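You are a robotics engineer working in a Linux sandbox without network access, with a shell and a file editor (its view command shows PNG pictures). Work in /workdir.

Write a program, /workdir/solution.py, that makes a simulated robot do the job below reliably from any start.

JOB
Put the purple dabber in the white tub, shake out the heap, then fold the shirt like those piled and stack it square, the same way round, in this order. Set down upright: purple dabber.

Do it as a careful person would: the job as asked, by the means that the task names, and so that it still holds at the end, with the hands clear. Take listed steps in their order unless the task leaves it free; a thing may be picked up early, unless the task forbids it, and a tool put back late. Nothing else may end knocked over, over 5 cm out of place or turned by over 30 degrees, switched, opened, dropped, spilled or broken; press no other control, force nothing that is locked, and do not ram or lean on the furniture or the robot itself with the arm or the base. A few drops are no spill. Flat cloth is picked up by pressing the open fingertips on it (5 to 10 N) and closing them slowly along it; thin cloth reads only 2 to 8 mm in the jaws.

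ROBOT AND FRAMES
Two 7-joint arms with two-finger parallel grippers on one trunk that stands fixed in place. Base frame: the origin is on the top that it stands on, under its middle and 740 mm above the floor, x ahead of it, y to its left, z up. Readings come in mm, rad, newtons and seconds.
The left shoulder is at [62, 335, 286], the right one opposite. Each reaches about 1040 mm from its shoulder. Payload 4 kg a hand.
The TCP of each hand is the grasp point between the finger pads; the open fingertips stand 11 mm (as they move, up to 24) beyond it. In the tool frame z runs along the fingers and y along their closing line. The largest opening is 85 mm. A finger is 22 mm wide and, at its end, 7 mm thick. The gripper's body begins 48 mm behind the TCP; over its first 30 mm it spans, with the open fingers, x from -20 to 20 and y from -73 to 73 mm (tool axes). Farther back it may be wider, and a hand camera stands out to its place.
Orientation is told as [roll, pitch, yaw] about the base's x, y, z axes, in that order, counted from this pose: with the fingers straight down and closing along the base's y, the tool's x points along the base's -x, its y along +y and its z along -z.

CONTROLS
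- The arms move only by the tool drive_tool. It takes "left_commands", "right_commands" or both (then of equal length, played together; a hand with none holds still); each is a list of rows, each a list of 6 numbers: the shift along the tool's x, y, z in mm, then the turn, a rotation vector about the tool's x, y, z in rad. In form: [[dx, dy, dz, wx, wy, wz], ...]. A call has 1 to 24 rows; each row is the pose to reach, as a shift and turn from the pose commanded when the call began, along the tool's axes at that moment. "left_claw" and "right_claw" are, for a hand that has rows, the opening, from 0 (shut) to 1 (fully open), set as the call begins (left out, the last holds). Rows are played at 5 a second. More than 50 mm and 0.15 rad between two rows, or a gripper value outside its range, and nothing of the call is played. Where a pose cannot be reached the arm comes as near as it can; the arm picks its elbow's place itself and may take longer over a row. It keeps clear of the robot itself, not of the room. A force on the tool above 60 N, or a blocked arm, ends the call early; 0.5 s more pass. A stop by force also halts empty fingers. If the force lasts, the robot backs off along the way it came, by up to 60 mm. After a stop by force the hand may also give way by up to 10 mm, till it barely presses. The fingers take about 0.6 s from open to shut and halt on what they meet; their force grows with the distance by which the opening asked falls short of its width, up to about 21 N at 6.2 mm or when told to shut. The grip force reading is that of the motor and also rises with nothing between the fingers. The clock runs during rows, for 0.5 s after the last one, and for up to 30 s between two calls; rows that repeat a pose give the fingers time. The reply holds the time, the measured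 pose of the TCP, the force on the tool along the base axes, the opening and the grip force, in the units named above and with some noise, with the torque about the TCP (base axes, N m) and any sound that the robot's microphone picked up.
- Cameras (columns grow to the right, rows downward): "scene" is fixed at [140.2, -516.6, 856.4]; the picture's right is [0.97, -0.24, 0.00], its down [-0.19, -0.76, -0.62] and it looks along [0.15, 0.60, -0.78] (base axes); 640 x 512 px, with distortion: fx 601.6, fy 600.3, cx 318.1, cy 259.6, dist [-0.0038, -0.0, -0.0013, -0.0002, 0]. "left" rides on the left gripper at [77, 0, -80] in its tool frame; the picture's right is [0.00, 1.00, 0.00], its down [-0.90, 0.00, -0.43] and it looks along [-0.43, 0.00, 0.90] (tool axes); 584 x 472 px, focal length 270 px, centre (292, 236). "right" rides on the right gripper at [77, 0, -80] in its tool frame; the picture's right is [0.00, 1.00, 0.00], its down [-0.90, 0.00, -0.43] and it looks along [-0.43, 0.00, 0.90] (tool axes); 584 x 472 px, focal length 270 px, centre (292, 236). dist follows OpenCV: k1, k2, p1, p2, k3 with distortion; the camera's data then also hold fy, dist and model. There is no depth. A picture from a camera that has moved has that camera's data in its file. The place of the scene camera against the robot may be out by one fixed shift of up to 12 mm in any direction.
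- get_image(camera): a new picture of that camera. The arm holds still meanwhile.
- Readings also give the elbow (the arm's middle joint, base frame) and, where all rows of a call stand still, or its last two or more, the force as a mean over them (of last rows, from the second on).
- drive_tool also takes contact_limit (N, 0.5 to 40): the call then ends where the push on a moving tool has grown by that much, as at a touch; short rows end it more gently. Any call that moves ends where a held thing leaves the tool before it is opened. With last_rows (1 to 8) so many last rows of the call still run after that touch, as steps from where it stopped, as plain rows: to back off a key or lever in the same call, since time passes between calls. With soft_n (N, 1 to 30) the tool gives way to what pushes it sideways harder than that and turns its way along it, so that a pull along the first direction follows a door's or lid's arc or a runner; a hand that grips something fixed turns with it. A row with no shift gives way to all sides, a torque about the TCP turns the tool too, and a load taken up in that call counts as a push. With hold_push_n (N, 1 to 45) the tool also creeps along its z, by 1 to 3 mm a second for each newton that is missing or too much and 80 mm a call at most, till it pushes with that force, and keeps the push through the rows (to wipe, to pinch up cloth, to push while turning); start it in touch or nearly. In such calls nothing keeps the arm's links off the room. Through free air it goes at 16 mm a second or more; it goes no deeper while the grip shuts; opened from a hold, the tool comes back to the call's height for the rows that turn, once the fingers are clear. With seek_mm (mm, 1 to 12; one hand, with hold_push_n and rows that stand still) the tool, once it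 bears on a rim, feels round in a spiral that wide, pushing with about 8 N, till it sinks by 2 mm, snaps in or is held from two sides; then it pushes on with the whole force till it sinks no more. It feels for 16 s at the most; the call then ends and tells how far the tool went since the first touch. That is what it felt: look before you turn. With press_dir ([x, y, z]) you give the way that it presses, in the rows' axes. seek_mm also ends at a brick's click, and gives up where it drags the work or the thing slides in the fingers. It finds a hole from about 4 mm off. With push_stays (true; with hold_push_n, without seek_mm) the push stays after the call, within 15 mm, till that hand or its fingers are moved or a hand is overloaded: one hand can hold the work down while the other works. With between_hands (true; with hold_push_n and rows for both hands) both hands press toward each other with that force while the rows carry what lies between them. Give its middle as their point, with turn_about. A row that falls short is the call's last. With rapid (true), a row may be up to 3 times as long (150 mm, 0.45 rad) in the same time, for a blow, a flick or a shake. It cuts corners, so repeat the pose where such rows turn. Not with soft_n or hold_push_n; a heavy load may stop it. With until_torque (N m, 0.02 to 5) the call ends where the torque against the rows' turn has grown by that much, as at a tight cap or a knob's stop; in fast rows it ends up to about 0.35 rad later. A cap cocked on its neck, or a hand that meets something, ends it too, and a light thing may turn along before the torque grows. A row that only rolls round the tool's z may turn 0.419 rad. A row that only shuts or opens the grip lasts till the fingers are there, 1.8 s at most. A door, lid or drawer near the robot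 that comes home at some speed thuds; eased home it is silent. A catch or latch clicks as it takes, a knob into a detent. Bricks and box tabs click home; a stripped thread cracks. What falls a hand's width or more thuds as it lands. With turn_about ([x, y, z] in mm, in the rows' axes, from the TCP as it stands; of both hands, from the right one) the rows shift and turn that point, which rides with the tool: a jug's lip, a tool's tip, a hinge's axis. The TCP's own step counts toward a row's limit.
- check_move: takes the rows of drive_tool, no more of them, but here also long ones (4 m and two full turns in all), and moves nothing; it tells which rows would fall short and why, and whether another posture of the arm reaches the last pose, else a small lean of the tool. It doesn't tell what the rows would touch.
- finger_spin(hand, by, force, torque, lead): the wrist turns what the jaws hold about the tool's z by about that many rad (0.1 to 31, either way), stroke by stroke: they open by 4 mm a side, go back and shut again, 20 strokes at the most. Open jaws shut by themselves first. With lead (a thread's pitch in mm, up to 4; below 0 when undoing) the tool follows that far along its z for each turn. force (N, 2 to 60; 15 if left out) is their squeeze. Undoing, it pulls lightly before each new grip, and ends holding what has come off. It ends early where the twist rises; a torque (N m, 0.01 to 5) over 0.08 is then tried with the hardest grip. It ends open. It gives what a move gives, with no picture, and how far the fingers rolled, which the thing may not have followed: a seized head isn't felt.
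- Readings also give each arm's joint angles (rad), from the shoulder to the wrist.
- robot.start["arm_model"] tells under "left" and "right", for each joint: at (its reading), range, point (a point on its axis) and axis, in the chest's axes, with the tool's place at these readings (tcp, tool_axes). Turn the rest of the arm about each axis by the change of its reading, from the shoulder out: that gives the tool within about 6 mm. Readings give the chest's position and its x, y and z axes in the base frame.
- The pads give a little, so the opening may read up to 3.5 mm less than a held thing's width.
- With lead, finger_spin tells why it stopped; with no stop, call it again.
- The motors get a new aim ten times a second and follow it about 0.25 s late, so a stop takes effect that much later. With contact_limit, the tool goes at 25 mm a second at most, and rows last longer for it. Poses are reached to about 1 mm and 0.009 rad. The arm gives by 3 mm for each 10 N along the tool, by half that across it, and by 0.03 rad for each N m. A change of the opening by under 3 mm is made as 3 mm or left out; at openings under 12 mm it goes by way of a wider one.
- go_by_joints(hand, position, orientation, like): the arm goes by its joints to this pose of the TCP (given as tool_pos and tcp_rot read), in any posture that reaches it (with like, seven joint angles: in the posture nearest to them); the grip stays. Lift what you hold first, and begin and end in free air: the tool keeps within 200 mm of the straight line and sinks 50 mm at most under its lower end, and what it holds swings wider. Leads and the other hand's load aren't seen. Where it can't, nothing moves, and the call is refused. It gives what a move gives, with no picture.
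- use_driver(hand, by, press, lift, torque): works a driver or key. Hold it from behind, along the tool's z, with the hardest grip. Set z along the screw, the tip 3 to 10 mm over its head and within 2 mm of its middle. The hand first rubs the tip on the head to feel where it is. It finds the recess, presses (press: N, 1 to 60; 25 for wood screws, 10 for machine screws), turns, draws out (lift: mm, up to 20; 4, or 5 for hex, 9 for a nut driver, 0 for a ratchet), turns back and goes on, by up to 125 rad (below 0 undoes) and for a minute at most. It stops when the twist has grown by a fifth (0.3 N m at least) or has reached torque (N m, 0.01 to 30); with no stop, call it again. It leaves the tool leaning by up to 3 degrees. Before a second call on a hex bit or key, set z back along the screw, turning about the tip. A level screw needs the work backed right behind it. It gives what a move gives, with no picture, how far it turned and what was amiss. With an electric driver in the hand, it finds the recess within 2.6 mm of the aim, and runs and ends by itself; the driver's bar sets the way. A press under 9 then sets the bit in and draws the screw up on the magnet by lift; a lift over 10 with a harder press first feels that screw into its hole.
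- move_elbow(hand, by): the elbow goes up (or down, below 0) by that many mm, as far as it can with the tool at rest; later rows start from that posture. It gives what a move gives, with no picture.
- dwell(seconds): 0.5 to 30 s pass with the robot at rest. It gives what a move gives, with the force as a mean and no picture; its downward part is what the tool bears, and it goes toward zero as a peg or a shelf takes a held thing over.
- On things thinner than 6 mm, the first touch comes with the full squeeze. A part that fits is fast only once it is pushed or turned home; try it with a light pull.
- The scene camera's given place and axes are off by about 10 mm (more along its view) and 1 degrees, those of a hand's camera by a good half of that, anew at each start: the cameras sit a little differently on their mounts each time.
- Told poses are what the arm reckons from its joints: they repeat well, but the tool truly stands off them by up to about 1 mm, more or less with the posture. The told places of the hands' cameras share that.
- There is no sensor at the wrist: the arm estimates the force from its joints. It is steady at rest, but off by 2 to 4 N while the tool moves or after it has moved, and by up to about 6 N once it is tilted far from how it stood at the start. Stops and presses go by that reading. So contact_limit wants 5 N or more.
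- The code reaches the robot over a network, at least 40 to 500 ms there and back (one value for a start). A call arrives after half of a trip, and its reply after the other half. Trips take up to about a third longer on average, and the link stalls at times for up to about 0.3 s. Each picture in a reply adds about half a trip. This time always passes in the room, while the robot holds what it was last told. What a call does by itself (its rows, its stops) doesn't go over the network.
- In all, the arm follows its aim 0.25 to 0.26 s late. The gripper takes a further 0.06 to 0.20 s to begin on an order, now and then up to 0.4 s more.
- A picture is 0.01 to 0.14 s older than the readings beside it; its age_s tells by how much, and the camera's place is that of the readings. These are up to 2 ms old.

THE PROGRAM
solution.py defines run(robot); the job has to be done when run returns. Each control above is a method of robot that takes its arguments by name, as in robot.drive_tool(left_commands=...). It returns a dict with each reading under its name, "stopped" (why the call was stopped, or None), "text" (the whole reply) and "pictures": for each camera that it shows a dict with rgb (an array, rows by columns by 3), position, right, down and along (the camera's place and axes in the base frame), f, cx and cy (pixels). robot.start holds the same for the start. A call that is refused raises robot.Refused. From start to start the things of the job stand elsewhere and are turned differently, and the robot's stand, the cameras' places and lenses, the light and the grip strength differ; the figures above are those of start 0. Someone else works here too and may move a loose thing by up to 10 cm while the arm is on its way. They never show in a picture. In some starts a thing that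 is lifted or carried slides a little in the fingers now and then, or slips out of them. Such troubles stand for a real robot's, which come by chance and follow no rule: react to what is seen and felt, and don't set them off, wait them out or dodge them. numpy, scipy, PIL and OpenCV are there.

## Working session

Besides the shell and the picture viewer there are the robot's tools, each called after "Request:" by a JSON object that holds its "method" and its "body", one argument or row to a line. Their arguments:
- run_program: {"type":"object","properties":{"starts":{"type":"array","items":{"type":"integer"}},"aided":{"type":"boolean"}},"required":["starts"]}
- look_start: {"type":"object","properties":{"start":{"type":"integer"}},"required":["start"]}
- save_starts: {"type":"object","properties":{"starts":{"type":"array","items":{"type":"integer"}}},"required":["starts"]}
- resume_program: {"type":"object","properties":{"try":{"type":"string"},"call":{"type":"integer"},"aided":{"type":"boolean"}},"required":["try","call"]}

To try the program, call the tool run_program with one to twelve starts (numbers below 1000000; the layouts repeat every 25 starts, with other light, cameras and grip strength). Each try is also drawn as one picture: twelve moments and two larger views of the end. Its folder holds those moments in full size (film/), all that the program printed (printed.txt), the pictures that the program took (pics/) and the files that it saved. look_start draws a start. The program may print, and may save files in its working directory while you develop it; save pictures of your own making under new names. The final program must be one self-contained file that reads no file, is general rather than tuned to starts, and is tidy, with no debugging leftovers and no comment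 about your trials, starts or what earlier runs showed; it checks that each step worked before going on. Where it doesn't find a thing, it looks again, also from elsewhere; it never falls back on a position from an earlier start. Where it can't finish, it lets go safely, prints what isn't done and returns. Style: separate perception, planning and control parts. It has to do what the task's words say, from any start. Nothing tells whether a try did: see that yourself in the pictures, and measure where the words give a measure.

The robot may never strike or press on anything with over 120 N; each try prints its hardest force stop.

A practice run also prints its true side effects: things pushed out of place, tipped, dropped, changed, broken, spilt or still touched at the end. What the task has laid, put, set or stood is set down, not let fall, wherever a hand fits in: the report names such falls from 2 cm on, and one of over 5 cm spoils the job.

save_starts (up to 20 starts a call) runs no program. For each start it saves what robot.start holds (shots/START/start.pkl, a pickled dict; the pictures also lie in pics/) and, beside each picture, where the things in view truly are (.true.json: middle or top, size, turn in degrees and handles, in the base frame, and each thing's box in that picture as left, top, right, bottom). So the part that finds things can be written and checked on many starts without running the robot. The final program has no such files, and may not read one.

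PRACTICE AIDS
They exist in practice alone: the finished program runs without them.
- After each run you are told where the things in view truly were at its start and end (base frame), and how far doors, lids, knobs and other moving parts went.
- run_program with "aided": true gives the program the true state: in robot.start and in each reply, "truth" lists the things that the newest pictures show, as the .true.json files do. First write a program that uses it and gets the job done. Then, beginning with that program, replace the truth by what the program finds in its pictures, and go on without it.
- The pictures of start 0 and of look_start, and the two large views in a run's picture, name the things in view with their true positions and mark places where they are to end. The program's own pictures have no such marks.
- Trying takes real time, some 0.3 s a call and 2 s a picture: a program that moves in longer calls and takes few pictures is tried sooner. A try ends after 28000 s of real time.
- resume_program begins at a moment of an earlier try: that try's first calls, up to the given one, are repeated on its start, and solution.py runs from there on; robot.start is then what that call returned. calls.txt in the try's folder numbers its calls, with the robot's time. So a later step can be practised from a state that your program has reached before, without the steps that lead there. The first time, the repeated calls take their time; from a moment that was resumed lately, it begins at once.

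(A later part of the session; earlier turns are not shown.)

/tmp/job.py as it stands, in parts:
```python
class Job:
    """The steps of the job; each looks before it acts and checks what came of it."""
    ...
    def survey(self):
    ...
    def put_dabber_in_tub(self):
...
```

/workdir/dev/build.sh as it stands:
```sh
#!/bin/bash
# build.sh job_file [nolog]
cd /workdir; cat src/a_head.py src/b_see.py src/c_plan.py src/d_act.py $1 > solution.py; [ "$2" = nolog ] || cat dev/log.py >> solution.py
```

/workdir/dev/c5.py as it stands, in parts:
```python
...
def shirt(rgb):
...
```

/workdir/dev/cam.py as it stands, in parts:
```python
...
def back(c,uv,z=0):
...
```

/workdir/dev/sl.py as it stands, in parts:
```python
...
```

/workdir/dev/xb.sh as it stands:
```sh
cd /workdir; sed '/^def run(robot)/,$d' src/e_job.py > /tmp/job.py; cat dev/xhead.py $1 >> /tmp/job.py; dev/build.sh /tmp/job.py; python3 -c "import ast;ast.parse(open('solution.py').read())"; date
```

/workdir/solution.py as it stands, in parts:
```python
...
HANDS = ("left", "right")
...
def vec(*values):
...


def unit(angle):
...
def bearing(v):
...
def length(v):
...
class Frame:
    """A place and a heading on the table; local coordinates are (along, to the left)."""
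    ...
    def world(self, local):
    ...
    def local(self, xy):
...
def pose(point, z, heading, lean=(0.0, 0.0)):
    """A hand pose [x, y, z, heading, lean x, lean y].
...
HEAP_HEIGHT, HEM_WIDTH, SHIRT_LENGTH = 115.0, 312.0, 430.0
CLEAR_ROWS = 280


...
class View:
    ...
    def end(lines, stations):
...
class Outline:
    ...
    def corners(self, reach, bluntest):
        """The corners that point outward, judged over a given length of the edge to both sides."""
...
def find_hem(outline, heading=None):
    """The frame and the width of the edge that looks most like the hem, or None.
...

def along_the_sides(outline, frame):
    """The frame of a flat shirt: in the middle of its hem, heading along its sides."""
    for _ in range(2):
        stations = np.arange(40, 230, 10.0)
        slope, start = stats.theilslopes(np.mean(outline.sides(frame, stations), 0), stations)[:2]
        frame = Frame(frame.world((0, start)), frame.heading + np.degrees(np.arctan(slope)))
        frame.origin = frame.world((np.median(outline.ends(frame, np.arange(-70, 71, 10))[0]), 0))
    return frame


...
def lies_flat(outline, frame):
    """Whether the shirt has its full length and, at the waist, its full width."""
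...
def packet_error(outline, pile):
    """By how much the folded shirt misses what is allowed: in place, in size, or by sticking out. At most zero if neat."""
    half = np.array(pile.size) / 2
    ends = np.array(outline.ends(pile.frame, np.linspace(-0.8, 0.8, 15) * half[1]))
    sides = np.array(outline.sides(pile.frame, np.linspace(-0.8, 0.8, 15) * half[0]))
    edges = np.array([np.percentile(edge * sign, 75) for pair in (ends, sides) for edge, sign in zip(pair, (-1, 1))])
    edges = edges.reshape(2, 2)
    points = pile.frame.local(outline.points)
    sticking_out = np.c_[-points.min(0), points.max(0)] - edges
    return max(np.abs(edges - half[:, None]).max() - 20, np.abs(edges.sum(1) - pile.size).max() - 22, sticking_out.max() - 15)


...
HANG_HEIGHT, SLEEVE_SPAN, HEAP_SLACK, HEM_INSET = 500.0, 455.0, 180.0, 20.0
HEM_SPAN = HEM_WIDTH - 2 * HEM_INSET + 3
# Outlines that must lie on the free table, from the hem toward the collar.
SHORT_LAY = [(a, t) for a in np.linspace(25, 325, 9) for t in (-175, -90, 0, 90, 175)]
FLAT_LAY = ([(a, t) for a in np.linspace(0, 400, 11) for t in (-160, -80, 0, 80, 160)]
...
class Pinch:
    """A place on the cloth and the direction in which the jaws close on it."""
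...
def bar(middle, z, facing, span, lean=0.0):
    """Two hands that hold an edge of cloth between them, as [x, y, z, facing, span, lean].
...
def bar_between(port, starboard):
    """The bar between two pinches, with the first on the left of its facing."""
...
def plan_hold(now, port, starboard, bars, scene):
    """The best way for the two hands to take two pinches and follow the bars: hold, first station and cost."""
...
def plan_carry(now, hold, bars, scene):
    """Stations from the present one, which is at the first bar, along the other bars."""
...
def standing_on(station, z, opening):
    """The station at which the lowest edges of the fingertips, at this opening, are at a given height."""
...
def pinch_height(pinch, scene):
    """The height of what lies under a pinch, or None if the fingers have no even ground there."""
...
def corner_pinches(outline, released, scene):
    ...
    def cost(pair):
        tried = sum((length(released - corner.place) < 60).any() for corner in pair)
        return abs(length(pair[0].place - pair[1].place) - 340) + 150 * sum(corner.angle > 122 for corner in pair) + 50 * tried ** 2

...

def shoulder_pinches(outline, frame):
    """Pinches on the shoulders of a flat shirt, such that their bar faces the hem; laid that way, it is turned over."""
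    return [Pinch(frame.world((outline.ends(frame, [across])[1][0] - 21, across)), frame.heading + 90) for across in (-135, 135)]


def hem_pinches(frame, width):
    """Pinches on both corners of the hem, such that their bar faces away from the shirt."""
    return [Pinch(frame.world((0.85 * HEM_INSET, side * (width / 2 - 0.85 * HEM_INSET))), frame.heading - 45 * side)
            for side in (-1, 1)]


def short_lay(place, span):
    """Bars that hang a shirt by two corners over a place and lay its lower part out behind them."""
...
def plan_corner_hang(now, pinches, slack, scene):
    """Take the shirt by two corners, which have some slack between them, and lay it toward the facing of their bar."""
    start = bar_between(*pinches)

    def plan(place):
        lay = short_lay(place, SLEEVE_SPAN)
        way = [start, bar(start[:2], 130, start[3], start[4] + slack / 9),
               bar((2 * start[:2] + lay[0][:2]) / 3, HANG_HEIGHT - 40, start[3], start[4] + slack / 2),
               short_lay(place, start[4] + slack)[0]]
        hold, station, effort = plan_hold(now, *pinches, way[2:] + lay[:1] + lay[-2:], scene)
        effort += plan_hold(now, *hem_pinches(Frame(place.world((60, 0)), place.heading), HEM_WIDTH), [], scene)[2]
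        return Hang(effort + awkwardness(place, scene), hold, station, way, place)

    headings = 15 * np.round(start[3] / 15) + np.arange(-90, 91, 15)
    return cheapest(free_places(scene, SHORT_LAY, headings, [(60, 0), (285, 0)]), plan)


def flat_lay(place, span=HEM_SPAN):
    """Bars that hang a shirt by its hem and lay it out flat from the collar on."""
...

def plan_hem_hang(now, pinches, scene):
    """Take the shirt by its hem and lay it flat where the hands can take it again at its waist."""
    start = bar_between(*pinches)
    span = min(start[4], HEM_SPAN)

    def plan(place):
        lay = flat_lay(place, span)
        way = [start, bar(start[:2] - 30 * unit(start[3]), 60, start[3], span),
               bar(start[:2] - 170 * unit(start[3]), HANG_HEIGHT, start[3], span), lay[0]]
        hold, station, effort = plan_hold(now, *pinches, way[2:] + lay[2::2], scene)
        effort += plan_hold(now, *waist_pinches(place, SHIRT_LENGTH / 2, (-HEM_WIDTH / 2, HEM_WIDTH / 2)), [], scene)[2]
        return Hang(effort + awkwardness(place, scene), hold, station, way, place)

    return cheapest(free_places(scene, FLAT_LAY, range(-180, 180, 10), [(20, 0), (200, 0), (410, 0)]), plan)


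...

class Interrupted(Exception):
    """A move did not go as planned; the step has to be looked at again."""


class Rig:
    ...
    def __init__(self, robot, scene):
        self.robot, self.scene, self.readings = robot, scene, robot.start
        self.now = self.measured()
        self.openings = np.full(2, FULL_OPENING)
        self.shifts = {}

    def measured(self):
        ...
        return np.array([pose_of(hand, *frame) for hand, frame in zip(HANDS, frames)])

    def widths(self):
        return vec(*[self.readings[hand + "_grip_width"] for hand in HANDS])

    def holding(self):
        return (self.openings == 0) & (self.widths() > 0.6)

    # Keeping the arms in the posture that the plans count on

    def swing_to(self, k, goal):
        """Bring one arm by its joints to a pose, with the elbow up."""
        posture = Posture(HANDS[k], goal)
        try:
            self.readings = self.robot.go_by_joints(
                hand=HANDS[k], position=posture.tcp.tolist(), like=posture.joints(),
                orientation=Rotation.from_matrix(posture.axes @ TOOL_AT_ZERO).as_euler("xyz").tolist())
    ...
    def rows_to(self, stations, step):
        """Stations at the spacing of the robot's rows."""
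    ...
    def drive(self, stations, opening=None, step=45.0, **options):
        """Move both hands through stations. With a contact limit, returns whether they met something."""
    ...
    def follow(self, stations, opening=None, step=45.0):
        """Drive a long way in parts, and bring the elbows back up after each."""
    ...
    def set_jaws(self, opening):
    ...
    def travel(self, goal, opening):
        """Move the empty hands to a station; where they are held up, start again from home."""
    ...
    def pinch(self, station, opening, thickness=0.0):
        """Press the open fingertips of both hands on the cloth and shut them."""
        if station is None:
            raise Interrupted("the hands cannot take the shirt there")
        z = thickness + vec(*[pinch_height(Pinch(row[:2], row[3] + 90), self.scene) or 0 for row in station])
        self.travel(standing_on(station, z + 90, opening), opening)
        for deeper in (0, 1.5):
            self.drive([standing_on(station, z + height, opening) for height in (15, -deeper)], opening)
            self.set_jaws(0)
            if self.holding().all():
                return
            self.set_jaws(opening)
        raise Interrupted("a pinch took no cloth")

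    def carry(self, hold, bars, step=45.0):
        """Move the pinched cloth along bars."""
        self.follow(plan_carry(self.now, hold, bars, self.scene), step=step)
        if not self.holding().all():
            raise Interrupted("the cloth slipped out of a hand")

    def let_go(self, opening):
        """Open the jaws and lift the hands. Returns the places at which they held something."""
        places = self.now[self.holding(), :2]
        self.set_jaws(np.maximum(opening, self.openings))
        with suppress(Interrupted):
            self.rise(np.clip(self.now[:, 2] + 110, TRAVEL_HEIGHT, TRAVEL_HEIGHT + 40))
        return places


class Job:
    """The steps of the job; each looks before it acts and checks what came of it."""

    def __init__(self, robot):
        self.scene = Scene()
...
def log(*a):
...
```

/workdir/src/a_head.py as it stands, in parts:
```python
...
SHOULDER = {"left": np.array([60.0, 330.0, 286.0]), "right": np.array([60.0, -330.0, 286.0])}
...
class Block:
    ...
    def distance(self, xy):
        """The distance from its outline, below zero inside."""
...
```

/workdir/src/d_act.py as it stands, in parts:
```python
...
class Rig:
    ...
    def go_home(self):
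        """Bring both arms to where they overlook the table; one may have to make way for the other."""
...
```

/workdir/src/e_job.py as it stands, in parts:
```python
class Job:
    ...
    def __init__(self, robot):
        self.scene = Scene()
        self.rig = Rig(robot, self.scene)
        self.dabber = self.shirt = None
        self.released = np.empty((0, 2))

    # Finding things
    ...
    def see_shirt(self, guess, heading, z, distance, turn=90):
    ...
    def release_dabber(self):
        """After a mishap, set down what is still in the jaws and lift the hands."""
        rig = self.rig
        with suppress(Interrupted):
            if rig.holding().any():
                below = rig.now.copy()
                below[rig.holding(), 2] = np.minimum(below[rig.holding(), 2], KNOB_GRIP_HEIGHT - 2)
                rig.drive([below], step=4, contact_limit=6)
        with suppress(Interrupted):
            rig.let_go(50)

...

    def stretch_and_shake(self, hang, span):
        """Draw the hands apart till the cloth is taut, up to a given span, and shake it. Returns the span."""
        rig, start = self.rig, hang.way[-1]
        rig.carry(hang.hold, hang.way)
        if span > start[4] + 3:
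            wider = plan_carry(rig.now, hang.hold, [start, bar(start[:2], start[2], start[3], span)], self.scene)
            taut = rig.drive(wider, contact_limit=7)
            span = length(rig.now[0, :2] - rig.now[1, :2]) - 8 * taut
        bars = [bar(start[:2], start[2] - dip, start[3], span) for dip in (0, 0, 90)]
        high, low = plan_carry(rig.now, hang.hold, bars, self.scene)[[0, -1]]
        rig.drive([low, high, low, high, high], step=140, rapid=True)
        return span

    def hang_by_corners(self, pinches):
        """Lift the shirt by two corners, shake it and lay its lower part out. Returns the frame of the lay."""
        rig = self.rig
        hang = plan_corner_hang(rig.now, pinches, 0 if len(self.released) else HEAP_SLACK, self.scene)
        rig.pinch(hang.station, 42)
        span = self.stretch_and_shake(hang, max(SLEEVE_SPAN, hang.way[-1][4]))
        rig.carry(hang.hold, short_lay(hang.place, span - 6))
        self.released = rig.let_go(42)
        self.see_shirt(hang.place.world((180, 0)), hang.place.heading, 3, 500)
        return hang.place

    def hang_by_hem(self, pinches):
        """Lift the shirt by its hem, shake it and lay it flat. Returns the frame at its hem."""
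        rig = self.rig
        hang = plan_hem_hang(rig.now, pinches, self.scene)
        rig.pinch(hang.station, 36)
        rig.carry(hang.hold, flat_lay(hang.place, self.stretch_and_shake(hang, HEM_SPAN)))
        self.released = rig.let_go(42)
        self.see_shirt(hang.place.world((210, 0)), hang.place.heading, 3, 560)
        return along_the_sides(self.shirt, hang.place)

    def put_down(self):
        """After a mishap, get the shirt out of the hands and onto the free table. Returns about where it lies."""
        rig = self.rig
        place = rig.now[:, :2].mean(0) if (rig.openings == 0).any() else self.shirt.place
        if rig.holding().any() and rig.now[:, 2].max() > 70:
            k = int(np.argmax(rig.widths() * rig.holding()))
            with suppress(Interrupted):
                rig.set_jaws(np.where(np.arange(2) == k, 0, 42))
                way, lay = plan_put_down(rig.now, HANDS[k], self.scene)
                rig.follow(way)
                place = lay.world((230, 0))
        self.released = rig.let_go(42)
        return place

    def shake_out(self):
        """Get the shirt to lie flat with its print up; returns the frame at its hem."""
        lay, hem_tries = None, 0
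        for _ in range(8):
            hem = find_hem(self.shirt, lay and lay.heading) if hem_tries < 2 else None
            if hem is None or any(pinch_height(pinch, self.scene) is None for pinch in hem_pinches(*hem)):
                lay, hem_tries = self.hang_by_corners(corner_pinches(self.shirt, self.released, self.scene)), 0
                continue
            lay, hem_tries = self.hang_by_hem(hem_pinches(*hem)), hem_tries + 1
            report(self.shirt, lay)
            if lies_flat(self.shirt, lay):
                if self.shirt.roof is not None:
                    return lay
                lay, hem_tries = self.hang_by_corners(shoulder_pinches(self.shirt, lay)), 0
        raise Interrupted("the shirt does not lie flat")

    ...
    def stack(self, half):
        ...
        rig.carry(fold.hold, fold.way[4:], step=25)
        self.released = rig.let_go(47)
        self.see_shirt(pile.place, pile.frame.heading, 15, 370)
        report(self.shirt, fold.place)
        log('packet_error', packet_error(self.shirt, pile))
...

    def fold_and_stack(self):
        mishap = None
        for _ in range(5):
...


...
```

```bash
cd /workdir/dev; python3 sl.py 032 | cut -c1-170 | head -120
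```

```text
032_start100 trouble the cloth slipped out of a hand
      #117 set_jaws<pinch t=311.9 L(392 519 68) w1.6 F(-0 1 2) R(231 337 73) w7.2 F(3 -2 8)
      #118 follow<carry<sas t=315.2 L(354 434 401) w1.6 F(2 0 -0) R(188 248 400) w6.8 F(1 -1 -3)
      #119 follow<carry<sas t=318.7 L(215 198 502) w1.6 F(-1 1 -1) R(95 -19 503) w6.8 F(-0 0 -1)
      #120 sas t=321.0 L(231 224 502) w1.6 F(1 0 -2) R(82 -45 503) w0.0 F(-0 -0 -0) stopped in row 2 (left hand): the force on the tool changed by as much as was asked; t
      #121 sas t=323.1 L(228 221 503) w1.2 F(1 -0 -3) R(84 -42 503) w0.0 F(1 -1 1)
      #122 follow<carry t=325.6 L(306 173 272) w1.2 F(-1 2 -0) R(164 -82 273) w0.0 F(-0 -0 -1)
      #123 follow<carry t=327.7 L(461 83 76) w1.2 F(1 2 0) R(317 -171 77) w0.0 F(-1 1 -2)
032_start100 trouble stopped in row 2 (left hand): the held thing left the tool; the commanded pose is now the measured one
      #200 set_jaws<pinch t=513.8 L(488 144 24) w2.8 F(1 3 12) R(248 -69 27) w7.6 F(2 -6 19)
      #201 follow<carry<sas t=517.2 L(436 156 399) w2.8 F(1 -0 -1) R(195 -57 400) w6.4 F(1 -3 -2)
      #202 follow<carry<sas t=520.3 L(234 231 503) w2.8 F(0 -1 2) R(78 -51 503) w6.4 F(0 2 -0)
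      #203 sas t=523.3 L(265 282 502) w0.0 F(1 -1 -0) R(52 -104 502) w6.0 F(2 -2 -1) stopped in row 2 (left hand): the held thing left the tool; the commanded pose is now
032_start101 trouble a pinch took no cloth
      #127 set_jaws<pinch t=359.2 L(456 149 24) w42.5 F(-0 0 0) R(380 -146 26) w42.5 F(-0 2 -0)
032_start101 trouble the cloth slipped out of a hand
      #169 set_jaws<pinch t=467.2 L(450 45 26) w4.1 F(-2 -4 10) R(316 -109 25) w5.4 F(-2 -1 11)
      #170 follow<carry<sas t=470.8 L(399 34 402) w4.1 F(-2 0 -4) R(265 -122 402) w5.1 F(2 0 -1)
      #171 follow<carry<sas t=473.8 L(154 16 504) w3.7 F(-0 -0 -2) R(204 -185 505) w5.1 F(0 0 -2)
      #172 sas t=477.5 L(139 76 504) w3.7 F(-1 1 -4) R(219 -245 505) w0.0 F(2 2 -2) stopped in row 2 (right hand): the force on the tool changed by as much as was asked; 
      #173 sas t=479.6 L(141 72 504) w3.7 F(-0 -2 -1) R(218 -240 505) w0.0 F(2 1 0)
      #174 follow<carry t=482.8 L(228 90 275) w3.7 F(-3 -2 -2) R(306 -214 275) w0.0 F(1 -1 0)
      #175 follow<carry t=485.7 L(402 129 79) w3.7 F(-0 -1 -0) R(478 -161 80) w0.0 F(3 2 1)
032_start101 trouble stopped in row 2 (left hand): the held thing left the tool; the commanded pose is now the measured one
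      #234 set_jaws<pinch t=641.5 L(190 44 26) w5.1 F(0 1 12) R(285 -269 27) w4.8 F(-3 3 12)
      #235 follow<carry<sas t=643.9 L(181 51 320) w4.4 F(0 0 1) R(273 -266 320) w2.7 F(1 2 -1)
      #237 follow<carry<sas t=647.0 L(138 77 505) w4.4 F(-1 -0 -1) R(218 -244 505) w2.7 F(0 1 -1)
      #239 sas t=651.5 L(123 141 505) w0.0 F(0 -2 -1) R(235 -306 504) w2.7 F(1 1 0) stopped in row 2 (left hand): the held thing left the tool; the commanded pose is now 
032_start101 trouble stopped in row 2 (left hand): the held thing left the tool; the commanded pose is now the measured one
      #252 set_jaws<pinch t=688.0 L(262 156 26) w7.1 F(-4 -0 12) R(217 -177 27) w7.5 F(-0 4 16)
      #253 follow<carry<sas t=690.3 L(251 146 319) w6.8 F(-1 -2 -3) R(204 -193 318) w6.8 F(2 0 -1)
      #254 follow<carry<sas t=692.7 L(134 82 504) w6.8 F(1 1 0) R(221 -252 504) w6.8 F(0 2 -0)
      #255 sas t=694.9 L(126 118 504) w0.0 F(0 -1 -1) R(230 -288 503) w6.8 F(0 2 -1) stopped in row 2 (left hand): the held thing left the tool; the commanded pose is now
032_start103 trouble stopped in row 2 (right hand): the held thing left the tool; the commanded pose is now the measured on
      #196 set_jaws<pinch t=504.5 L(411 141 30) w3.3 F(-1 -5 19) R(396 -169 24) w4.4 F(-1 -0 6)
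      #197 follow<carry<sas t=507.4 L(347 170 401) w3.0 F(1 -1 -1) R(338 -144 402) w4.4 F(1 -0 -1)
      #198 follow<carry<sas t=510.5 L(206 247 502) w3.0 F(0 -2 -0) R(129 -58 505) w4.4 F(1 -0 0)
      #200 sas t=514.3 L(218 294 503) w3.0 F(-1 0 -1) R(117 -106 504) w0.0 F(0 -0 -1) stopped in row 2 (right hand): the held thing left the tool; the commanded pose is n
032_start103 trouble the cloth slipped out of a hand
      #361 set_jaws<pinch t=926.3 L(410 -142 26) w4.4 F(-0 -3 7) R(157 -109 27) w5.9 F(-0 1 15)
      #362 follow<carry<sas t=929.4 L(443 -111 318) w3.0 F(0 -0 0) R(193 -86 318) w5.2 F(1 -0 -3)
      #363 follow<carry<sas t=932.2 L(516 43 491) w3.0 F(0 -2 -0) R(306 -96 491) w5.2 F(-1 1 -1)
      #364 follow<carry<sas t=934.7 L(497 169 504) w3.0 F(0 -0 -1) R(497 -90 500) w5.2 F(1 0 -0)
      #365 sas t=937.2 L(497 200 503) w3.0 F(-0 -3 -1) R(497 -122 500) w0.0 F(-0 -2 -1) stopped in row 2 (left hand): the force on the tool changed by as much as was aske
      #366 sas t=939.7 L(497 196 504) w3.0 F(2 -2 -1) R(496 -117 500) w0.0 F(-1 -1 -1)
      #367 follow<carry t=942.2 L(410 191 274) w3.0 F(1 -0 -0) R(407 -111 272) w0.0 F(2 -0 -2)
      #368 follow<carry t=944.5 L(234 187 78) w3.0 F(2 -0 -1) R(228 -106 77) w0.0 F(0 0 2)
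032_start103 trouble a pinch took no cloth
      #500 set_jaws<pinch t=1265.6 L(354 231 23) w42.2 F(0 -2 0) R(355 -103 24) w42.5 F(2 1 -1)
032_start105 trouble stopped in row 4 (left hand): the held thing left the tool; the commanded pose is now the measured one
      #49 set_jaws<pinch t=121.7 L(290 159 27) w6.8 F(-1 1 15) R(217 -89 26) w4.1 F(3 1 8)
      #50 follow<carry<sas t=123.1 L(329 149 121) w0.0 F(-0 -0 -1) R(257 -102 123) w4.1 F(1 1 -2) stopped in row 4 (left hand): the held thing left the tool; the commande
032_start105 trouble the cloth slipped out of a hand
      #171 set_jaws<pinch t=427.9 L(439 178 26) w5.6 F(-2 -3 11) R(458 -88 26) w4.8 F(1 2 7)
      #172 follow<carry<sas t=430.3 L(443 172 319) w5.3 F(-1 -3 -0) R(463 -97 320) w4.4 F(-1 5 -2)
      #173 follow<carry<sas t=432.2 L(453 134 504) w5.3 F(0 -3 1) R(521 -128 505) w4.4 F(1 3 -2)
      #174 sas t=433.7 L(451 145 504) w2.0 F(-0 0 -0) R(524 -139 504) w4.1 F(1 -0 -4) stopped in row 1 (right hand): the force on the tool changed by as much as was asked
      #175 sas t=436.2 L(451 142 504) w0.0 F(-2 1 0) R(522 -133 505) w4.1 F(2 3 -3)
      #176 follow<carry t=438.5 L(367 115 275) w0.0 F(-0 -0 0) R(438 -152 275) w4.1 F(1 2 -1)
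      #177 follow<carry t=440.7 L(194 69 79) w0.0 F(-1 0 1) R(269 -196 80) w4.1 F(0 -0 -2)
032_start105 trouble stopped in row 2 (left hand): the held thing left the tool; the commanded pose is now the measured one
      #280 set_jaws<pinch t=692.8 L(225 126 27) w8.3 F(1 0 15) R(280 -230 26) w5.3 F(3 2 7)
      #281 follow<carry<sas t=695.9 L(211 146 320) w7.1 F(-0 -1 0) R(266 -212 319) w5.3 F(1 -0 -0)
      #282 follow<carry<sas t=698.2 L(232 230 504) w7.1 F(-1 -1 0) R(142 -122 504) w5.3 F(2 2 -1)
      #284 sas t=702.6 L(242 270 504) w0.0 F(-2 0 0) R(133 -162 504) w5.3 F(4 0 -1) stopped in row 2 (left hand): the held thing left the tool; the commanded pose is now 
032_start105 trouble stopped in row 2 (right hand): the held thing left the tool; the commanded pose is now the measured on
      #481 set_jaws<pinch t=1209.2 L(293 122 26) w3.6 F(-0 0 12) R(425 -226 26) w8.0 F(0 1 12)
      #482 follow<carry<sas t=1211.5 L(262 140 319) w3.6 F(-1 -0 -0) R(397 -209 317) w7.7 F(1 0 -3)
      #483 follow<carry<sas t=1214.2 L(236 236 504) w3.6 F(-1 0 0) R(141 -129 503) w7.7 F(3 0 -2)
      #484 sas t=1216.7 L(246 276 504) w3.6 F(-2 -4 0) R(131 -169 503) w6.8 F(4 5 -2)
      #485 sas t=1218.0 L(247 277 492) w3.6 F(-1 1 -1) R(132 -171 490) w0.0 F(-1 0 -3) stopped in row 2 (right hand): the held thing left the tool; the commanded pose is 
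032_start106 trouble stopped in row 1 (left hand): the held thing left the tool; the commanded pose is now the measured one
      #28 set_jaws<pinch t=71.7 L(241 -113 25) w6.5 F(-1 1 6) R(229 -292 26) w6.1 F(3 -3 7)
      #29 follow<carry<sas t=74.6 L(233 -10 403) w6.1 F(1 1 -0) R(210 -268 402) w4.4 F(0 -1 -0)
      #30 follow<carry<sas t=77.1 L(235 234 503) w6.1 F(1 1 0) R(142 -123 506) w4.4 F(0 -1 -1)
      #33 sas t=82.6 L(246 275 504) w0.0 F(0 1 -0) R(132 -168 505) w4.4 F(-0 -0 -1) stopped in row 1 (left hand): the held thing left the tool; the commanded pose is now 
032_start106 trouble stopped in row 1 (left hand): the held thing left the tool; the commanded pose is now the measured one
      #113 set_jaws<pinch t=276.5 L(440 112 26) w7.6 F(2 -0 9) R(292 -220 26) w3.6 F(5 2 9)
      #114 follow<carry<sas t=278.8 L(407 132 319) w6.1 F(0 -0 -1) R(260 -206 318) w3.2 F(1 -0 0)
      #115 follow<carry<sas t=281.1 L(234 237 504) w6.1 F(0 2 1) R(141 -124 504) w3.2 F(1 -1 1)
      #118 sas t=285.5 L(244 278 504) w0.0 F(0 1 0) R(131 -166 503) w3.2 F(0 -1 -1) stopped in row 1 (left hand): the held thing left the tool; the commanded pose is now 
032_start106 trouble a pinch took no cloth
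      #232 set_jaws<pinch t=557.6 L(526 80 24) w41.6 F(1 1 1) R(310 -45 28) w42.0 F(0 -0 0)
032_start106 trouble stopped in row 3 (right hand): the held thing left the tool; the commanded pose is now the measured on
      #241 set_jaws<pinch t=579.4 L(523 71 26) w4.4 F(-2 2 9) R(304 -38 27) w7.2 F(-2 2 12)
      #242 follow<carry<sas t=582.1 L(495 100 403) w4.4 F(-4 -1 -1) R(216 -51 403) w6.1 F(4 1 -1)
      #243 follow<carry<sas t=583.5 L(480 113 484) w4.4 F(0 0 -1) R(185 -56 484) w0.0 F(0 0 1) stopped in row 3 (right hand): the held thing left the tool; the commanded 
032_start106 trouble the cloth slipped out of a hand
      #482 set_jaws<pinch t=1161.6 L(416 206 26) w6.5 F(1 -0 10) R(458 -13 26) w6.1 F(1 -3 12)
      #483 follow<carry<sas t=1164.3 L(352 198 402) w6.1 F(1 -0 0) R(397 -33 402) w3.2 F(1 2 -2)
      #484 follow<carry<sas t=1166.6 L(218 170 504) w6.1 F(-1 -1 1) R(158 -63 506) w2.9 F(2 4 -0)
      #485 sas t=1168.1 L(220 179 505) w1.1 F(1 1 2) R(156 -73 505) w2.9 F(2 0 -1) stopped in row 1 (left hand): the force on the tool changed by as much as was asked; th
      #486 sas t=1171.0 L(220 176 504) w0.0 F(0 1 1) R(158 -66 506) w2.9 F(1 0 -2)
      #487 follow<carry t=1173.4 L(307 149 274) w0.0 F(0 1 -0) R(243 -80 274) w2.9 F(2 -0 -0)
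      #488 follow<carry t=1176.3 L(480 103 80) w0.0 F(-0 2 0) R(412 -121 75) w2.9 F(-0 -1 0)
032_start106 trouble an arm fell short of its pose
      #482 set_jaws<pinch t=1161.6 L(416 206 26) w6.5 F(1 -0 10) R(458 -13 26) w6.1 F(1 -3 12)
      #483 follow<carry<sas t=1164.3 L(352 198 402) w6.1 F(1 -0 0) R(397 -33 402) w3.2 F(1 2 -2)
      #484 follow<carry<sas t=1166.6 L(218 170 504) w6.1 F(-1 -1 1) R(158 -63 506) w2.9 F(2 4 -0)
      #485 sas t=1168.1 L(220 179 505) w1.1 F(1 1 2) R(156 -73 505) w2.9 F(2 0 -1) stopped in row 1 (left hand): the force on the tool changed by as much as was asked; th
      #486 sas t=1171.0 L(220 176 504) w0.0 F(0 1 1) R(158 -66 506) w2.9 F(1 0 -2)
      #487 follow<carry t=1173.4 L(307 149 274) w0.0 F(0 1 -0) R(243 -80 274) w2.9 F(2 -0 -0)
      #488 follow<carry t=1176.3 L(480 103 80) w0.0 F(-0 2 0) R(412 -121 75) w2.9 F(-0 -1 0)
      #489 set_jaws<let_go<put_down t=1178.5 L(480 103 79) w41.6 F(0 1 0) R(412 -121 75) w42.0 F(-0 -1 0)
      #490 rise<let_go<put_down t=1180.0 L(481 103 189) w41.6 F(0 1 -0) R(415 -124 186) w42.0 F(1 -0 -0)
      #499 pinch t=1202.8 L(74 -29 68) w42.0 F(0 -0 -0) R(410 -80 34) w42.8 F(1 0 1)  ["left hand out of reach, approached as far as the arm can: row 2 (row 2: the arm wo
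032_start106 trouble final an arm fell short of its pose
      #482 set_jaws<pinch t=1161.6 L(416 206 26) w6.5 F(1 -0 10) R(458 -13 26) w6.1 F(1 -3 12)
      #483 follow<carry<sas t=1164.3 L(352 198 402) w6.1 F(1 -0 0) R(397 -33 402) w3.2 F(1 2 -2)
      #484 follow<carry<sas t=1166.6 L(218 170 504) w6.1 F(-1 -1 1) R(158 -63 506) w2.9 F(2 4 -0)
      #485 sas t=1168.1 L(220 179 505) w1.1 F(1 1 2) R(156 -73 505) w2.9 F(2 0 -1) stopped in row 1 (left hand): the force on the tool changed by as much as was asked; th
      #486 sas t=1171.0 L(220 176 504) w0.0 F(0 1 1) R(158 -66 506) w2.9 F(1 0 -2)
      #487 follow<carry t=1173.4 L(307 149 274) w0.0 F(0 1 -0) R(243 -80 274) w2.9 F(2 -0 -0)
      #488 follow<carry t=1176.3 L(480 103 80) w0.0 F(-0 2 0) R(412 -121 75) w2.9 F(-0 -1 0)
      #489 set_jaws<let_go<put_down t=1178.5 L(480 103 79) w41.6 F(0 1 0) R(412 -121 75) w42.0 F(-0 -1 0)
      #490 rise<let_go<put_down t=1180.0 L(481 103 189) w41.6 F(0 1 -0) R(415 -124 186) w42.0 F(1 -0 -0)
      #499 pinch t=1202.8 L(74 -29 68) w42.0 F(0 -0 -0) R(410 -80 34) w42.8 F(1 0 1)  ["left hand out of reach, approached as far as the arm can: row 2 (row 2: the arm wo
032_start117 trouble stopped in row 1 (right hand): the held thing left the tool; the commanded pose is now the measured on
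      #131 set_jaws<pinch t=330.3 L(309 70 27) w5.6 F(4 2 12) R(470 -96 24) w4.0 F(-10 -8 20)
      #132 follow<carry<sas t=333.6 L(256 72 402) w4.4 F(3 -0 -1) R(418 -100 395) w3.2 F(0 0 0)
```

```bash
cd /workdir; cp -r src src_v4pre; python3 - <<'EOF'
import re
def sub(path, old, new):
    s=open(path).read(); assert s.count(old)==1,(path,old,s.count(old)); open(path,'w').write(s.replace(old,new))
B,C,D,E=['src/%s.py'%n for n in ('b_see','c_plan','d_act','e_job')]

# --- perception: the loose hem
sub(B,'''def along_the_sides(outline, frame):''','''def find_loose_hem(outline, released):
    """The frame and the width of a straight edge from a place where a hand let go to a free, square corner, or None."""
    if outline.area < HALF_AREA or not len(released):
        return None
    edge = spatial.cKDTree(outline.points)
    best = (16.0, None)
    for a, b in itertools.permutations(outline.corners(36, 140), 2):
        width, frame = length(b.place - a.place), Frame((a.place + b.place) / 2, bearing(b.place - a.place) + 90)
        (near, _), (far, angle) = sorted((length(released - end.place).min(), end.angle) for end in (a, b))
        beyond = -frame.local(outline.points)[:, 0].min()
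        misfit = edge.query(np.linspace(a.place, b.place, 14))[0].mean() + abs(width - HEM_WIDTH + 22) / 20
        misfit += max(0, beyond - 20) / 3 + abs(angle - 90) / 8 + near / 30
        if near < RELEASE_DRIFT and far > 120 and 170 < width < 345 and misfit < best[0]:
            best = (misfit, (frame, width))
    log('hem loose', best)
    return best[1]


def along_the_sides(outline, frame):''')
sub(B,'''CLEAR_ROWS = 280
''','''HALF_AREA, SPREAD_AREA = 68000.0, 115000.0
RELEASE_DRIFT = 80.0
CLEAR_ROWS = 280
''')
sub(B,'''.max() - 20, np.abs(edges.sum(1) - pile.size).max() - 22,''','''.max() - 21, np.abs(edges.sum(1) - pile.size).max() - 23,''')

# --- planning
sub(C,'(length(released - corner.place) < 60)','(length(released - corner.place) < RELEASE_DRIFT)')
s=open(C).read()
i=s.index('def shoulder_pinches'); j=s.index('def hem_pinches'); open(C,'w').write(s[:i]+s[j:])
sub(C,'''    """Take the shirt by two corners, which have some slack between them, and lay it toward the facing of their bar."""
    start = bar_between(*pinches)

    def plan(place):
        lay = short_lay(place, SLEEVE_SPAN)
        way = [start, bar(start[:2], 130, start[3], start[4] + slack / 9),
               bar((2 * start[:2] + lay[0][:2]) / 3, HANG_HEIGHT - 40, start[3], start[4] + slack / 2),
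               short_lay(place, start[4] + slack)[0]]
''','''    """Take the shirt by two corners, which have some slack between them, and lay it toward the facing of their bar.

    Without slack, the hands come a little nearer to each other as they lift.
    """
    start = bar_between(*pinches)
    spans = start[4] * (1 if slack else 0.92) + slack * vec(1 / 9, 1 / 2, 1)

    def plan(place):
        lay = short_lay(place, SLEEVE_SPAN)
        way = [start, bar(start[:2], 130, start[3], spans[0]),
               bar((2 * start[:2] + lay[0][:2]) / 3, HANG_HEIGHT - 40, start[3], spans[1]), short_lay(place, spans[2])[0]]
''')
sub(C,'''def plan_hem_hang(now, pinches, scene):
    """Take the shirt by its hem and lay it flat where the hands can take it again at its waist."""
    start = bar_between(*pinches)
    span = min(start[4], HEM_SPAN)

    def plan(place):
        lay = flat_lay(place, span)
        way = [start, bar(start[:2] - 30 * unit(start[3]), 60, start[3], span),
               bar(start[:2] - 170 * unit(start[3]), HANG_HEIGHT, start[3], span), lay[0]]
''','''def plan_hem_hang(now, pinches, turn_over, scene):
    """Take the shirt by its hem and lay it flat, either side up, where the hands can take it again at its waist."""
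    inward = -unit(bar_between(*pinches)[3])
    pinches = pinches[::-1] if turn_over else pinches
    start = bar_between(*pinches)
    span = min(start[4], HEM_SPAN)

    def plan(place):
        lay = flat_lay(place, span)
        way = [start, *[bar(start[:2] + back * inward, z, start[3], span) for back, z in ((30, 60), (170, HANG_HEIGHT))], lay[0]]
''')
s=open(C).read()
open(C,'w').write(s+'''

def plan_pats(now, packet, scene):
    """Stations at which the fingertips press the bulge out of the folded shirt, next to its fold."""
    station = plan_hold(now, *[Pinch(packet.world((20, across)), packet.heading) for across in (-70, 70)], [], scene)[1]
    if station is None:
        return []
    return [standing_on(station + pose(along * unit(packet.heading), 0, 0), scene.pile.top + z, PAT_OPENING)
            for along in (0, 50) for z in (75, 30, 6, 6, 30, 75)]
''')
sub(C,'''HEM_SPAN = HEM_WIDTH - 2 * HEM_INSET + 3
''','''HEM_SPAN = HEM_WIDTH - 2 * HEM_INSET + 3
PAT_OPENING = 30.0
''')

# --- control
sub(D,'''class Interrupted(Exception):''','''TAUT_PULL = 3.0
NEAR_THE_PINCH = vec(200, 200, 200, 30, 30, 30)


class Interrupted(Exception):''')
sub(D,'''        self.now = self.measured()
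        self.openings''','''        self.now = self.pinched = self.measured()
        self.openings''')
sub(D,'''    # Keeping the arms in the posture''','''    def pull(self):
        """How hard the cloth between the hands draws them together, in newtons."""
        left, right = (vec(*self.readings[hand + "_force"])[:2] for hand in HANDS)
        return (right - left) @ unit(bearing(self.now[0] - self.now[1])) / 2

    # Keeping the arms in the posture''')
sub(D,'''            if self.holding().all():
                return
            self.set_jaws(opening)''','''            if self.holding().all():
                self.pinched = self.now
                return
            self.set_jaws(opening)''')
sub(D,'''        self.follow(plan_carry(self.now, hold, bars, self.scene), step=step)
        if not self.holding().all():
            raise Interrupted("the cloth slipped out of a hand")
''','''        self.follow(plan_carry(self.now, hold, bars, self.scene), step=step)
        self.check_hold()

    def check_hold(self):
        if not self.holding().all():
            raise Interrupted("the cloth slipped out of a hand")

    def stretch(self, hold, start, widest):
        """Draw the hands apart from a bar, step by step, till the cloth is taut. Returns the span to keep."""
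        if widest > start[4] + 3:
            wider = plan_carry(self.now, hold, [start, bar(start[:2], start[2], start[3], widest)], self.scene)
            for station in self.rows_to(wider, 7):
                if self.pull() < TAUT_PULL:
                    self.drive([station])
                    self.check_hold()
        return length(self.now[0, :2] - self.now[1, :2]) - np.clip(5 * (self.pull() - TAUT_PULL), 0, 25)
''')
sub(E,'''    def stretch_and_shake(self, hang, span):
        """Draw the hands apart till the cloth is taut, up to a given span, and shake it. Returns the span."""
        rig, start = self.rig, hang.way[-1]
        rig.carry(hang.hold, hang.way)
        if span > start[4] + 3:
            wider = plan_carry(rig.now, hang.hold, [start, bar(start[:2], start[2], start[3], span)], self.scene)
            taut = rig.drive(wider, contact_limit=7)
            span = length(rig.now[0, :2] - rig.now[1, :2]) - 8 * taut
''','''    def stretch_and_shake(self, hang, widest):
        """Lift the pinched shirt, draw it taut and shake it. Returns the span of the hands."""
        rig, start = self.rig, hang.way[-1]
        rig.carry(hang.hold, hang.way)
        span = rig.stretch(hang.hold, start, widest)
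''')
sub(E,'''        hang = plan_corner_hang(rig.now, pinches, 0 if len(self.released) else HEAP_SLACK, self.scene)
        rig.pinch(hang.station, 42)
        span = self.stretch_and_shake(hang, max(SLEEVE_SPAN, hang.way[-1][4]))
        rig.carry(hang.hold, short_lay(hang.place, span - 6))
''','''        hang = plan_corner_hang(rig.now, pinches, self.slack, self.scene)
        rig.pinch(hang.station, 42)
        self.slack = 0
        rig.carry(hang.hold, short_lay(hang.place, self.stretch_and_shake(hang, SLEEVE_SPAN) - 6))
''')
sub(E,'''        self.released = np.empty((0, 2))
''','''        self.released, self.slack = np.empty((0, 2)), HEAP_SLACK
''')
sub(E,'''        """Lift the shirt by its hem, shake it and lay it flat. Returns the frame at its hem."""
        rig = self.rig
        hang = plan_hem_hang(rig.now, pinches, self.scene)
        rig.pinch(hang.station, 36)
''','''        """Lift the shirt by its hem, shake it and lay it flat, turned over if it shows its back. Returns the frame at its hem."""
        rig = self.rig
        hang = plan_hem_hang(rig.now, pinches, self.shirt.area > SPREAD_AREA and self.shirt.roof is None, self.scene)
        rig.pinch(hang.station, 36)
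        self.slack = 0
''')
sub(E,'''        if rig.holding().any() and rig.now[:, 2].max() > 70:
            k = int(np.argmax(rig.widths() * rig.holding()))
            with suppress(Interrupted):
                rig.set_jaws''','''        with suppress(Interrupted):
            if rig.holding().any() and (np.abs(rig.now - rig.pinched) < NEAR_THE_PINCH).all():
                rig.drive([rig.pinched + pose((0, 0), 15, 0)], step=30)
                place = self.shirt.place
            elif rig.holding().any() and rig.now[:, 2].max() > 70:
                k = int(np.argmax(rig.widths() * rig.holding()))
                rig.set_jaws''')
sub(E,'''            hem = find_hem(self.shirt, lay and lay.heading) if hem_tries < 2 else None
            if hem is None or any(pinch_height(pinch, self.scene) is None for pinch in hem_pinches(*hem)):''',
'''            hem = find_hem(self.shirt, lay and lay.heading) or (not hem_tries and find_loose_hem(self.shirt, self.released))
            if not hem or hem_tries > 2 or any(pinch_height(pinch, self.scene) is None for pinch in hem_pinches(*hem)):''')
sub(E,'''            if lies_flat(self.shirt, lay):
                if self.shirt.roof is not None:
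                    return lay
                lay, hem_tries = self.hang_by_corners(shoulder_pinches(self.shirt, lay)), 0
''','''            if lies_flat(self.shirt, lay) and self.shirt.roof is not None:
                return lay
''')
sub(E,'''        self.released = rig.let_go(47)
        self.see_shirt(pile.place''','''        self.released = rig.let_go(47)
        self.pat(fold.place)
        self.see_shirt(pile.place''')
sub(E,'''    def fold_and_stack(self):''','''    def pat(self, packet):
        pats = plan_pats(self.rig.now, packet, self.scene)
        with suppress(Interrupted):
            if pats:
                self.rig.travel(pats[0], PAT_OPENING)
                self.rig.drive(pats[1:])

    def fold_and_stack(self):''')
EOF
dev/build.sh src/e_job.py; python3 -c "import ast;ast.parse(open('solution.py').read())"; sed -n '/def stretch_and_shake/,$p' src/e_job.py
```

```text
    def stretch_and_shake(self, hang, widest):
        """Lift the pinched shirt, draw it taut and shake it. Returns the span of the hands."""
        rig, start = self.rig, hang.way[-1]
        rig.carry(hang.hold, hang.way)
        span = rig.stretch(hang.hold, start, widest)
        bars = [bar(start[:2], start[2] - dip, start[3], span) for dip in (0, 0, 90)]
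        high, low = plan_carry(rig.now, hang.hold, bars, self.scene)[[0, -1]]
        rig.drive([low, high, low, high, high], step=140, rapid=True)
        return span

    def hang_by_corners(self, pinches):
        """Lift the shirt by two corners, shake it and lay its lower part out. Returns the frame of the lay."""
        rig = self.rig
        hang = plan_corner_hang(rig.now, pinches, self.slack, self.scene)
        rig.pinch(hang.station, 42)
        self.slack = 0
        rig.carry(hang.hold, short_lay(hang.place, self.stretch_and_shake(hang, SLEEVE_SPAN) - 6))
        self.released = rig.let_go(42)
        self.see_shirt(hang.place.world((180, 0)), hang.place.heading, 3, 500)
        return hang.place

    def hang_by_hem(self, pinches):
        """Lift the shirt by its hem, shake it and lay it flat, turned over if it shows its back. Returns the frame at its hem."""
        rig = self.rig
        hang = plan_hem_hang(rig.now, pinches, self.shirt.area > SPREAD_AREA and self.shirt.roof is None, self.scene)
        rig.pinch(hang.station, 36)
        self.slack = 0
        rig.carry(hang.hold, flat_lay(hang.place, self.stretch_and_shake(hang, HEM_SPAN)))
        self.released = rig.let_go(42)
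        self.see_shirt(hang.place.world((210, 0)), hang.place.heading, 3, 560)
        return along_the_sides(self.shirt, hang.place)

    def put_down(self):
        """After a mishap, get the shirt out of the hands and onto the free table. Returns about where it lies."""
        rig = self.rig
        place = rig.now[:, :2].mean(0) if (rig.openings == 0).any() else self.shirt.place
        with suppress(Interrupted):
            if rig.holding().any() and (np.abs(rig.now - rig.pinched) < NEAR_THE_PINCH).all():
                rig.drive([rig.pinched + pose((0, 0), 15, 0)], step=30)
                place = self.shirt.place
            elif rig.holding().any() and rig.now[:, 2].max() > 70:
                k = int(np.argmax(rig.widths() * rig.holding()))
                rig.set_jaws(np.where(np.arange(2) == k, 0, 42))
                way, lay = plan_put_down(rig.now, HANDS[k], self.scene)
                rig.follow(way)
                place = lay.world((230, 0))
        self.released = rig.let_go(42)
        return place

    def shake_out(self):
        """Get the shirt to lie flat with its print up; returns the frame at its hem."""
        lay, hem_tries = None, 0
        for _ in range(8):
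            hem = find_hem(self.shirt, lay and lay.heading) or (not hem_tries and find_loose_hem(self.shirt, self.released))
            if not hem or hem_tries > 2 or any(pinch_height(pinch, self.scene) is None for pinch in hem_pinches(*hem)):
                lay, hem_tries = self.hang_by_corners(corner_pinches(self.shirt, self.released, self.scene)), 0
                continue
            lay, hem_tries = self.hang_by_hem(hem_pinches(*hem)), hem_tries + 1
            report(self.shirt, lay)
            if lies_flat(self.shirt, lay) and self.shirt.roof is not None:
                return lay
        raise Interrupted("the shirt does not lie flat")

    def fold_in_half(self, shirt):
        """Fold the lower half of the flat shirt under; returns the frame at the fold."""
        rig, wanted = self.rig, self.scene.pile.size[0]
        line = collar_tips(self.shirt, shirt) - wanted + 6
        sides = np.median(self.shirt.sides(shirt, line - np.arange(0, 50, 10.0)), 1)
        fold = plan_half_fold(rig.now, waist_pinches(shirt, line, sides), self.scene)
        rig.pinch(fold.station, 38)
        rig.carry(fold.hold, fold.way, step=32)
        self.released = rig.let_go(44)
        self.see_pile()
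        self.see_shirt(fold.place.world((wanted / 2, 0)), fold.place.heading, 12, 350, 180)
        half = across_the_fold(self.shirt, fold.place)
        report(self.shirt, half)
        if abs(collar_tips(self.shirt, half) - wanted) > 20 or self.shirt.roof is None:
            raise Interrupted("the fold across the shirt is not in its place")
        return half

    def stack(self, half):
        """Fold the sides of the halved shirt under while laying it on the pile."""
        rig, pile = self.rig, self.scene.pile
        fold = plan_stack(rig.now, half, self.scene)
        rig.pinch(fold.station, 40, 1)
        rig.carry(fold.hold, fold.way[:5], step=38)
        rig.carry(fold.hold, fold.way[4:], step=25)
        self.released = rig.let_go(47)
        self.pat(fold.place)
        self.see_shirt(pile.place, pile.frame.heading, 15, 370)
        report(self.shirt, fold.place)
        log('packet_error', packet_error(self.shirt, pile))
        if packet_error(self.shirt, pile) > 0 or self.shirt.roof is None:
            raise Interrupted("the shirt does not lie neatly on the pile")

    def pat(self, packet):
        pats = plan_pats(self.rig.now, packet, self.scene)
        with suppress(Interrupted):
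            if pats:
                self.rig.travel(pats[0], PAT_OPENING)
                self.rig.drive(pats[1:])

    def fold_and_stack(self):
        mishap = None
        for _ in range(5):
            try:
                self.see_shirt(self.put_down() if mishap else self.shirt.place, 0, 8, 520 if mishap else 340)
                return self.stack(self.fold_in_half(self.shake_out()))
            except Interrupted as trouble:
                log('trouble', trouble)
                mishap = trouble
        raise Unfinished(mishap)


def run(robot):
    job = Job(robot)
    steps = [("finding the things", job.survey),
             ("putting the purple dabber in the tub", job.put_dabber_in_tub),
             ("shaking out, folding and stacking the shirt", job.fold_and_stack),
             ("checking that the dabber still stands in the tub", job.put_dabber_in_tub)]
    for done, (_, step) in enumerate(steps):
        try:
            step()
        except (Unfinished, Interrupted, robot.Refused) as trouble:
            print(f"Not done: {'; '.join(name for name, _ in steps[done:])} ({trouble}).")
            with suppress(Interrupted, robot.Refused):
                if job.rig.holding().any():
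                    job.put_down()
            break
    job.rig.go_home()
```

```bash
cd /workdir; cat dev/ds.py | head -30; cat > dev/x6.py <<'EOF'


def run(robot):
    job = Job(robot); rig, scene = job.rig, job.scene
    job.survey()
    kind = int(abs(robot.start['left_tool_pos'][0]) * 10) % 4
    plain, armed = rig.drive, [True]

    def drive(stations, opening=None, step=45.0, **options):
        if not (armed[0] and step == 30):
            return plain(stations, opening, step, **options)
        armed[0] = False
        k = int(np.argmin(rig.openings)); st = np.array(stations); o = rig.openings.copy(); wide = o.copy(); wide[k] = 50
        d = scene.tub.distance(st[:, k])
        if kind == 0:
            s = rig.now.copy(); s[k, 2] += 35; s[k, 4:] = 45 * unit(bearing(SHOULDER[HANDS[k]][:2] - s[k, :2])); plain([s])
        else:
            at = {1: 8, 2: -10, 3: 3}[kind]; n = int(np.argmax(d < at)); f = (d[n - 1] - at) / (d[n - 1] - d[n])
            plain([*st[:n], st[n - 1] + f * (st[n] - st[n - 1])], step=30)
        log('FORCED', kind); plain([rig.now] * 3, wide); plain([rig.now], o)
        raise Interrupted('forced slip')

    rig.drive = drive
    try: job.put_dabber_in_tub()
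    except Unfinished as e: log('trouble final', e)
    rig.go_home()
EOF
bash dev/xb.sh dev/x6.py
```

```text
import glob,json,sys
sys.path.insert(0,'/workdir/dev')
from cam import load
from montage import *
def runs(): return {int(d.split('start')[1]):d for d in glob.glob('/workdir/runs/019_*')+glob.glob('/workdir/runs/020_*')}
def pics(k):
    fs=sorted(f for f in glob.glob(runs()[k]+'/pics/*.png') if not f.split('/')[-1].startswith('000'))
    return dict(zip(('sl','sr','p1','p2','heap','dab','tub'),map(load,fs)))
def truth(k):
    T={}
    for f in glob.glob(f'/workdir/shots/{k}/pics/*.true.json'):
        d=json.load(open(f)); d=d if isinstance(d,list) else d.get('things',d)
        for t in d: T[t['name']]=t
    for f in glob.glob(f'/workdir/runs/0[12][90]_start{k}/truth.json'): T.update(json.load(open(f)))
    return T
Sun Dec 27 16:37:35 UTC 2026
```

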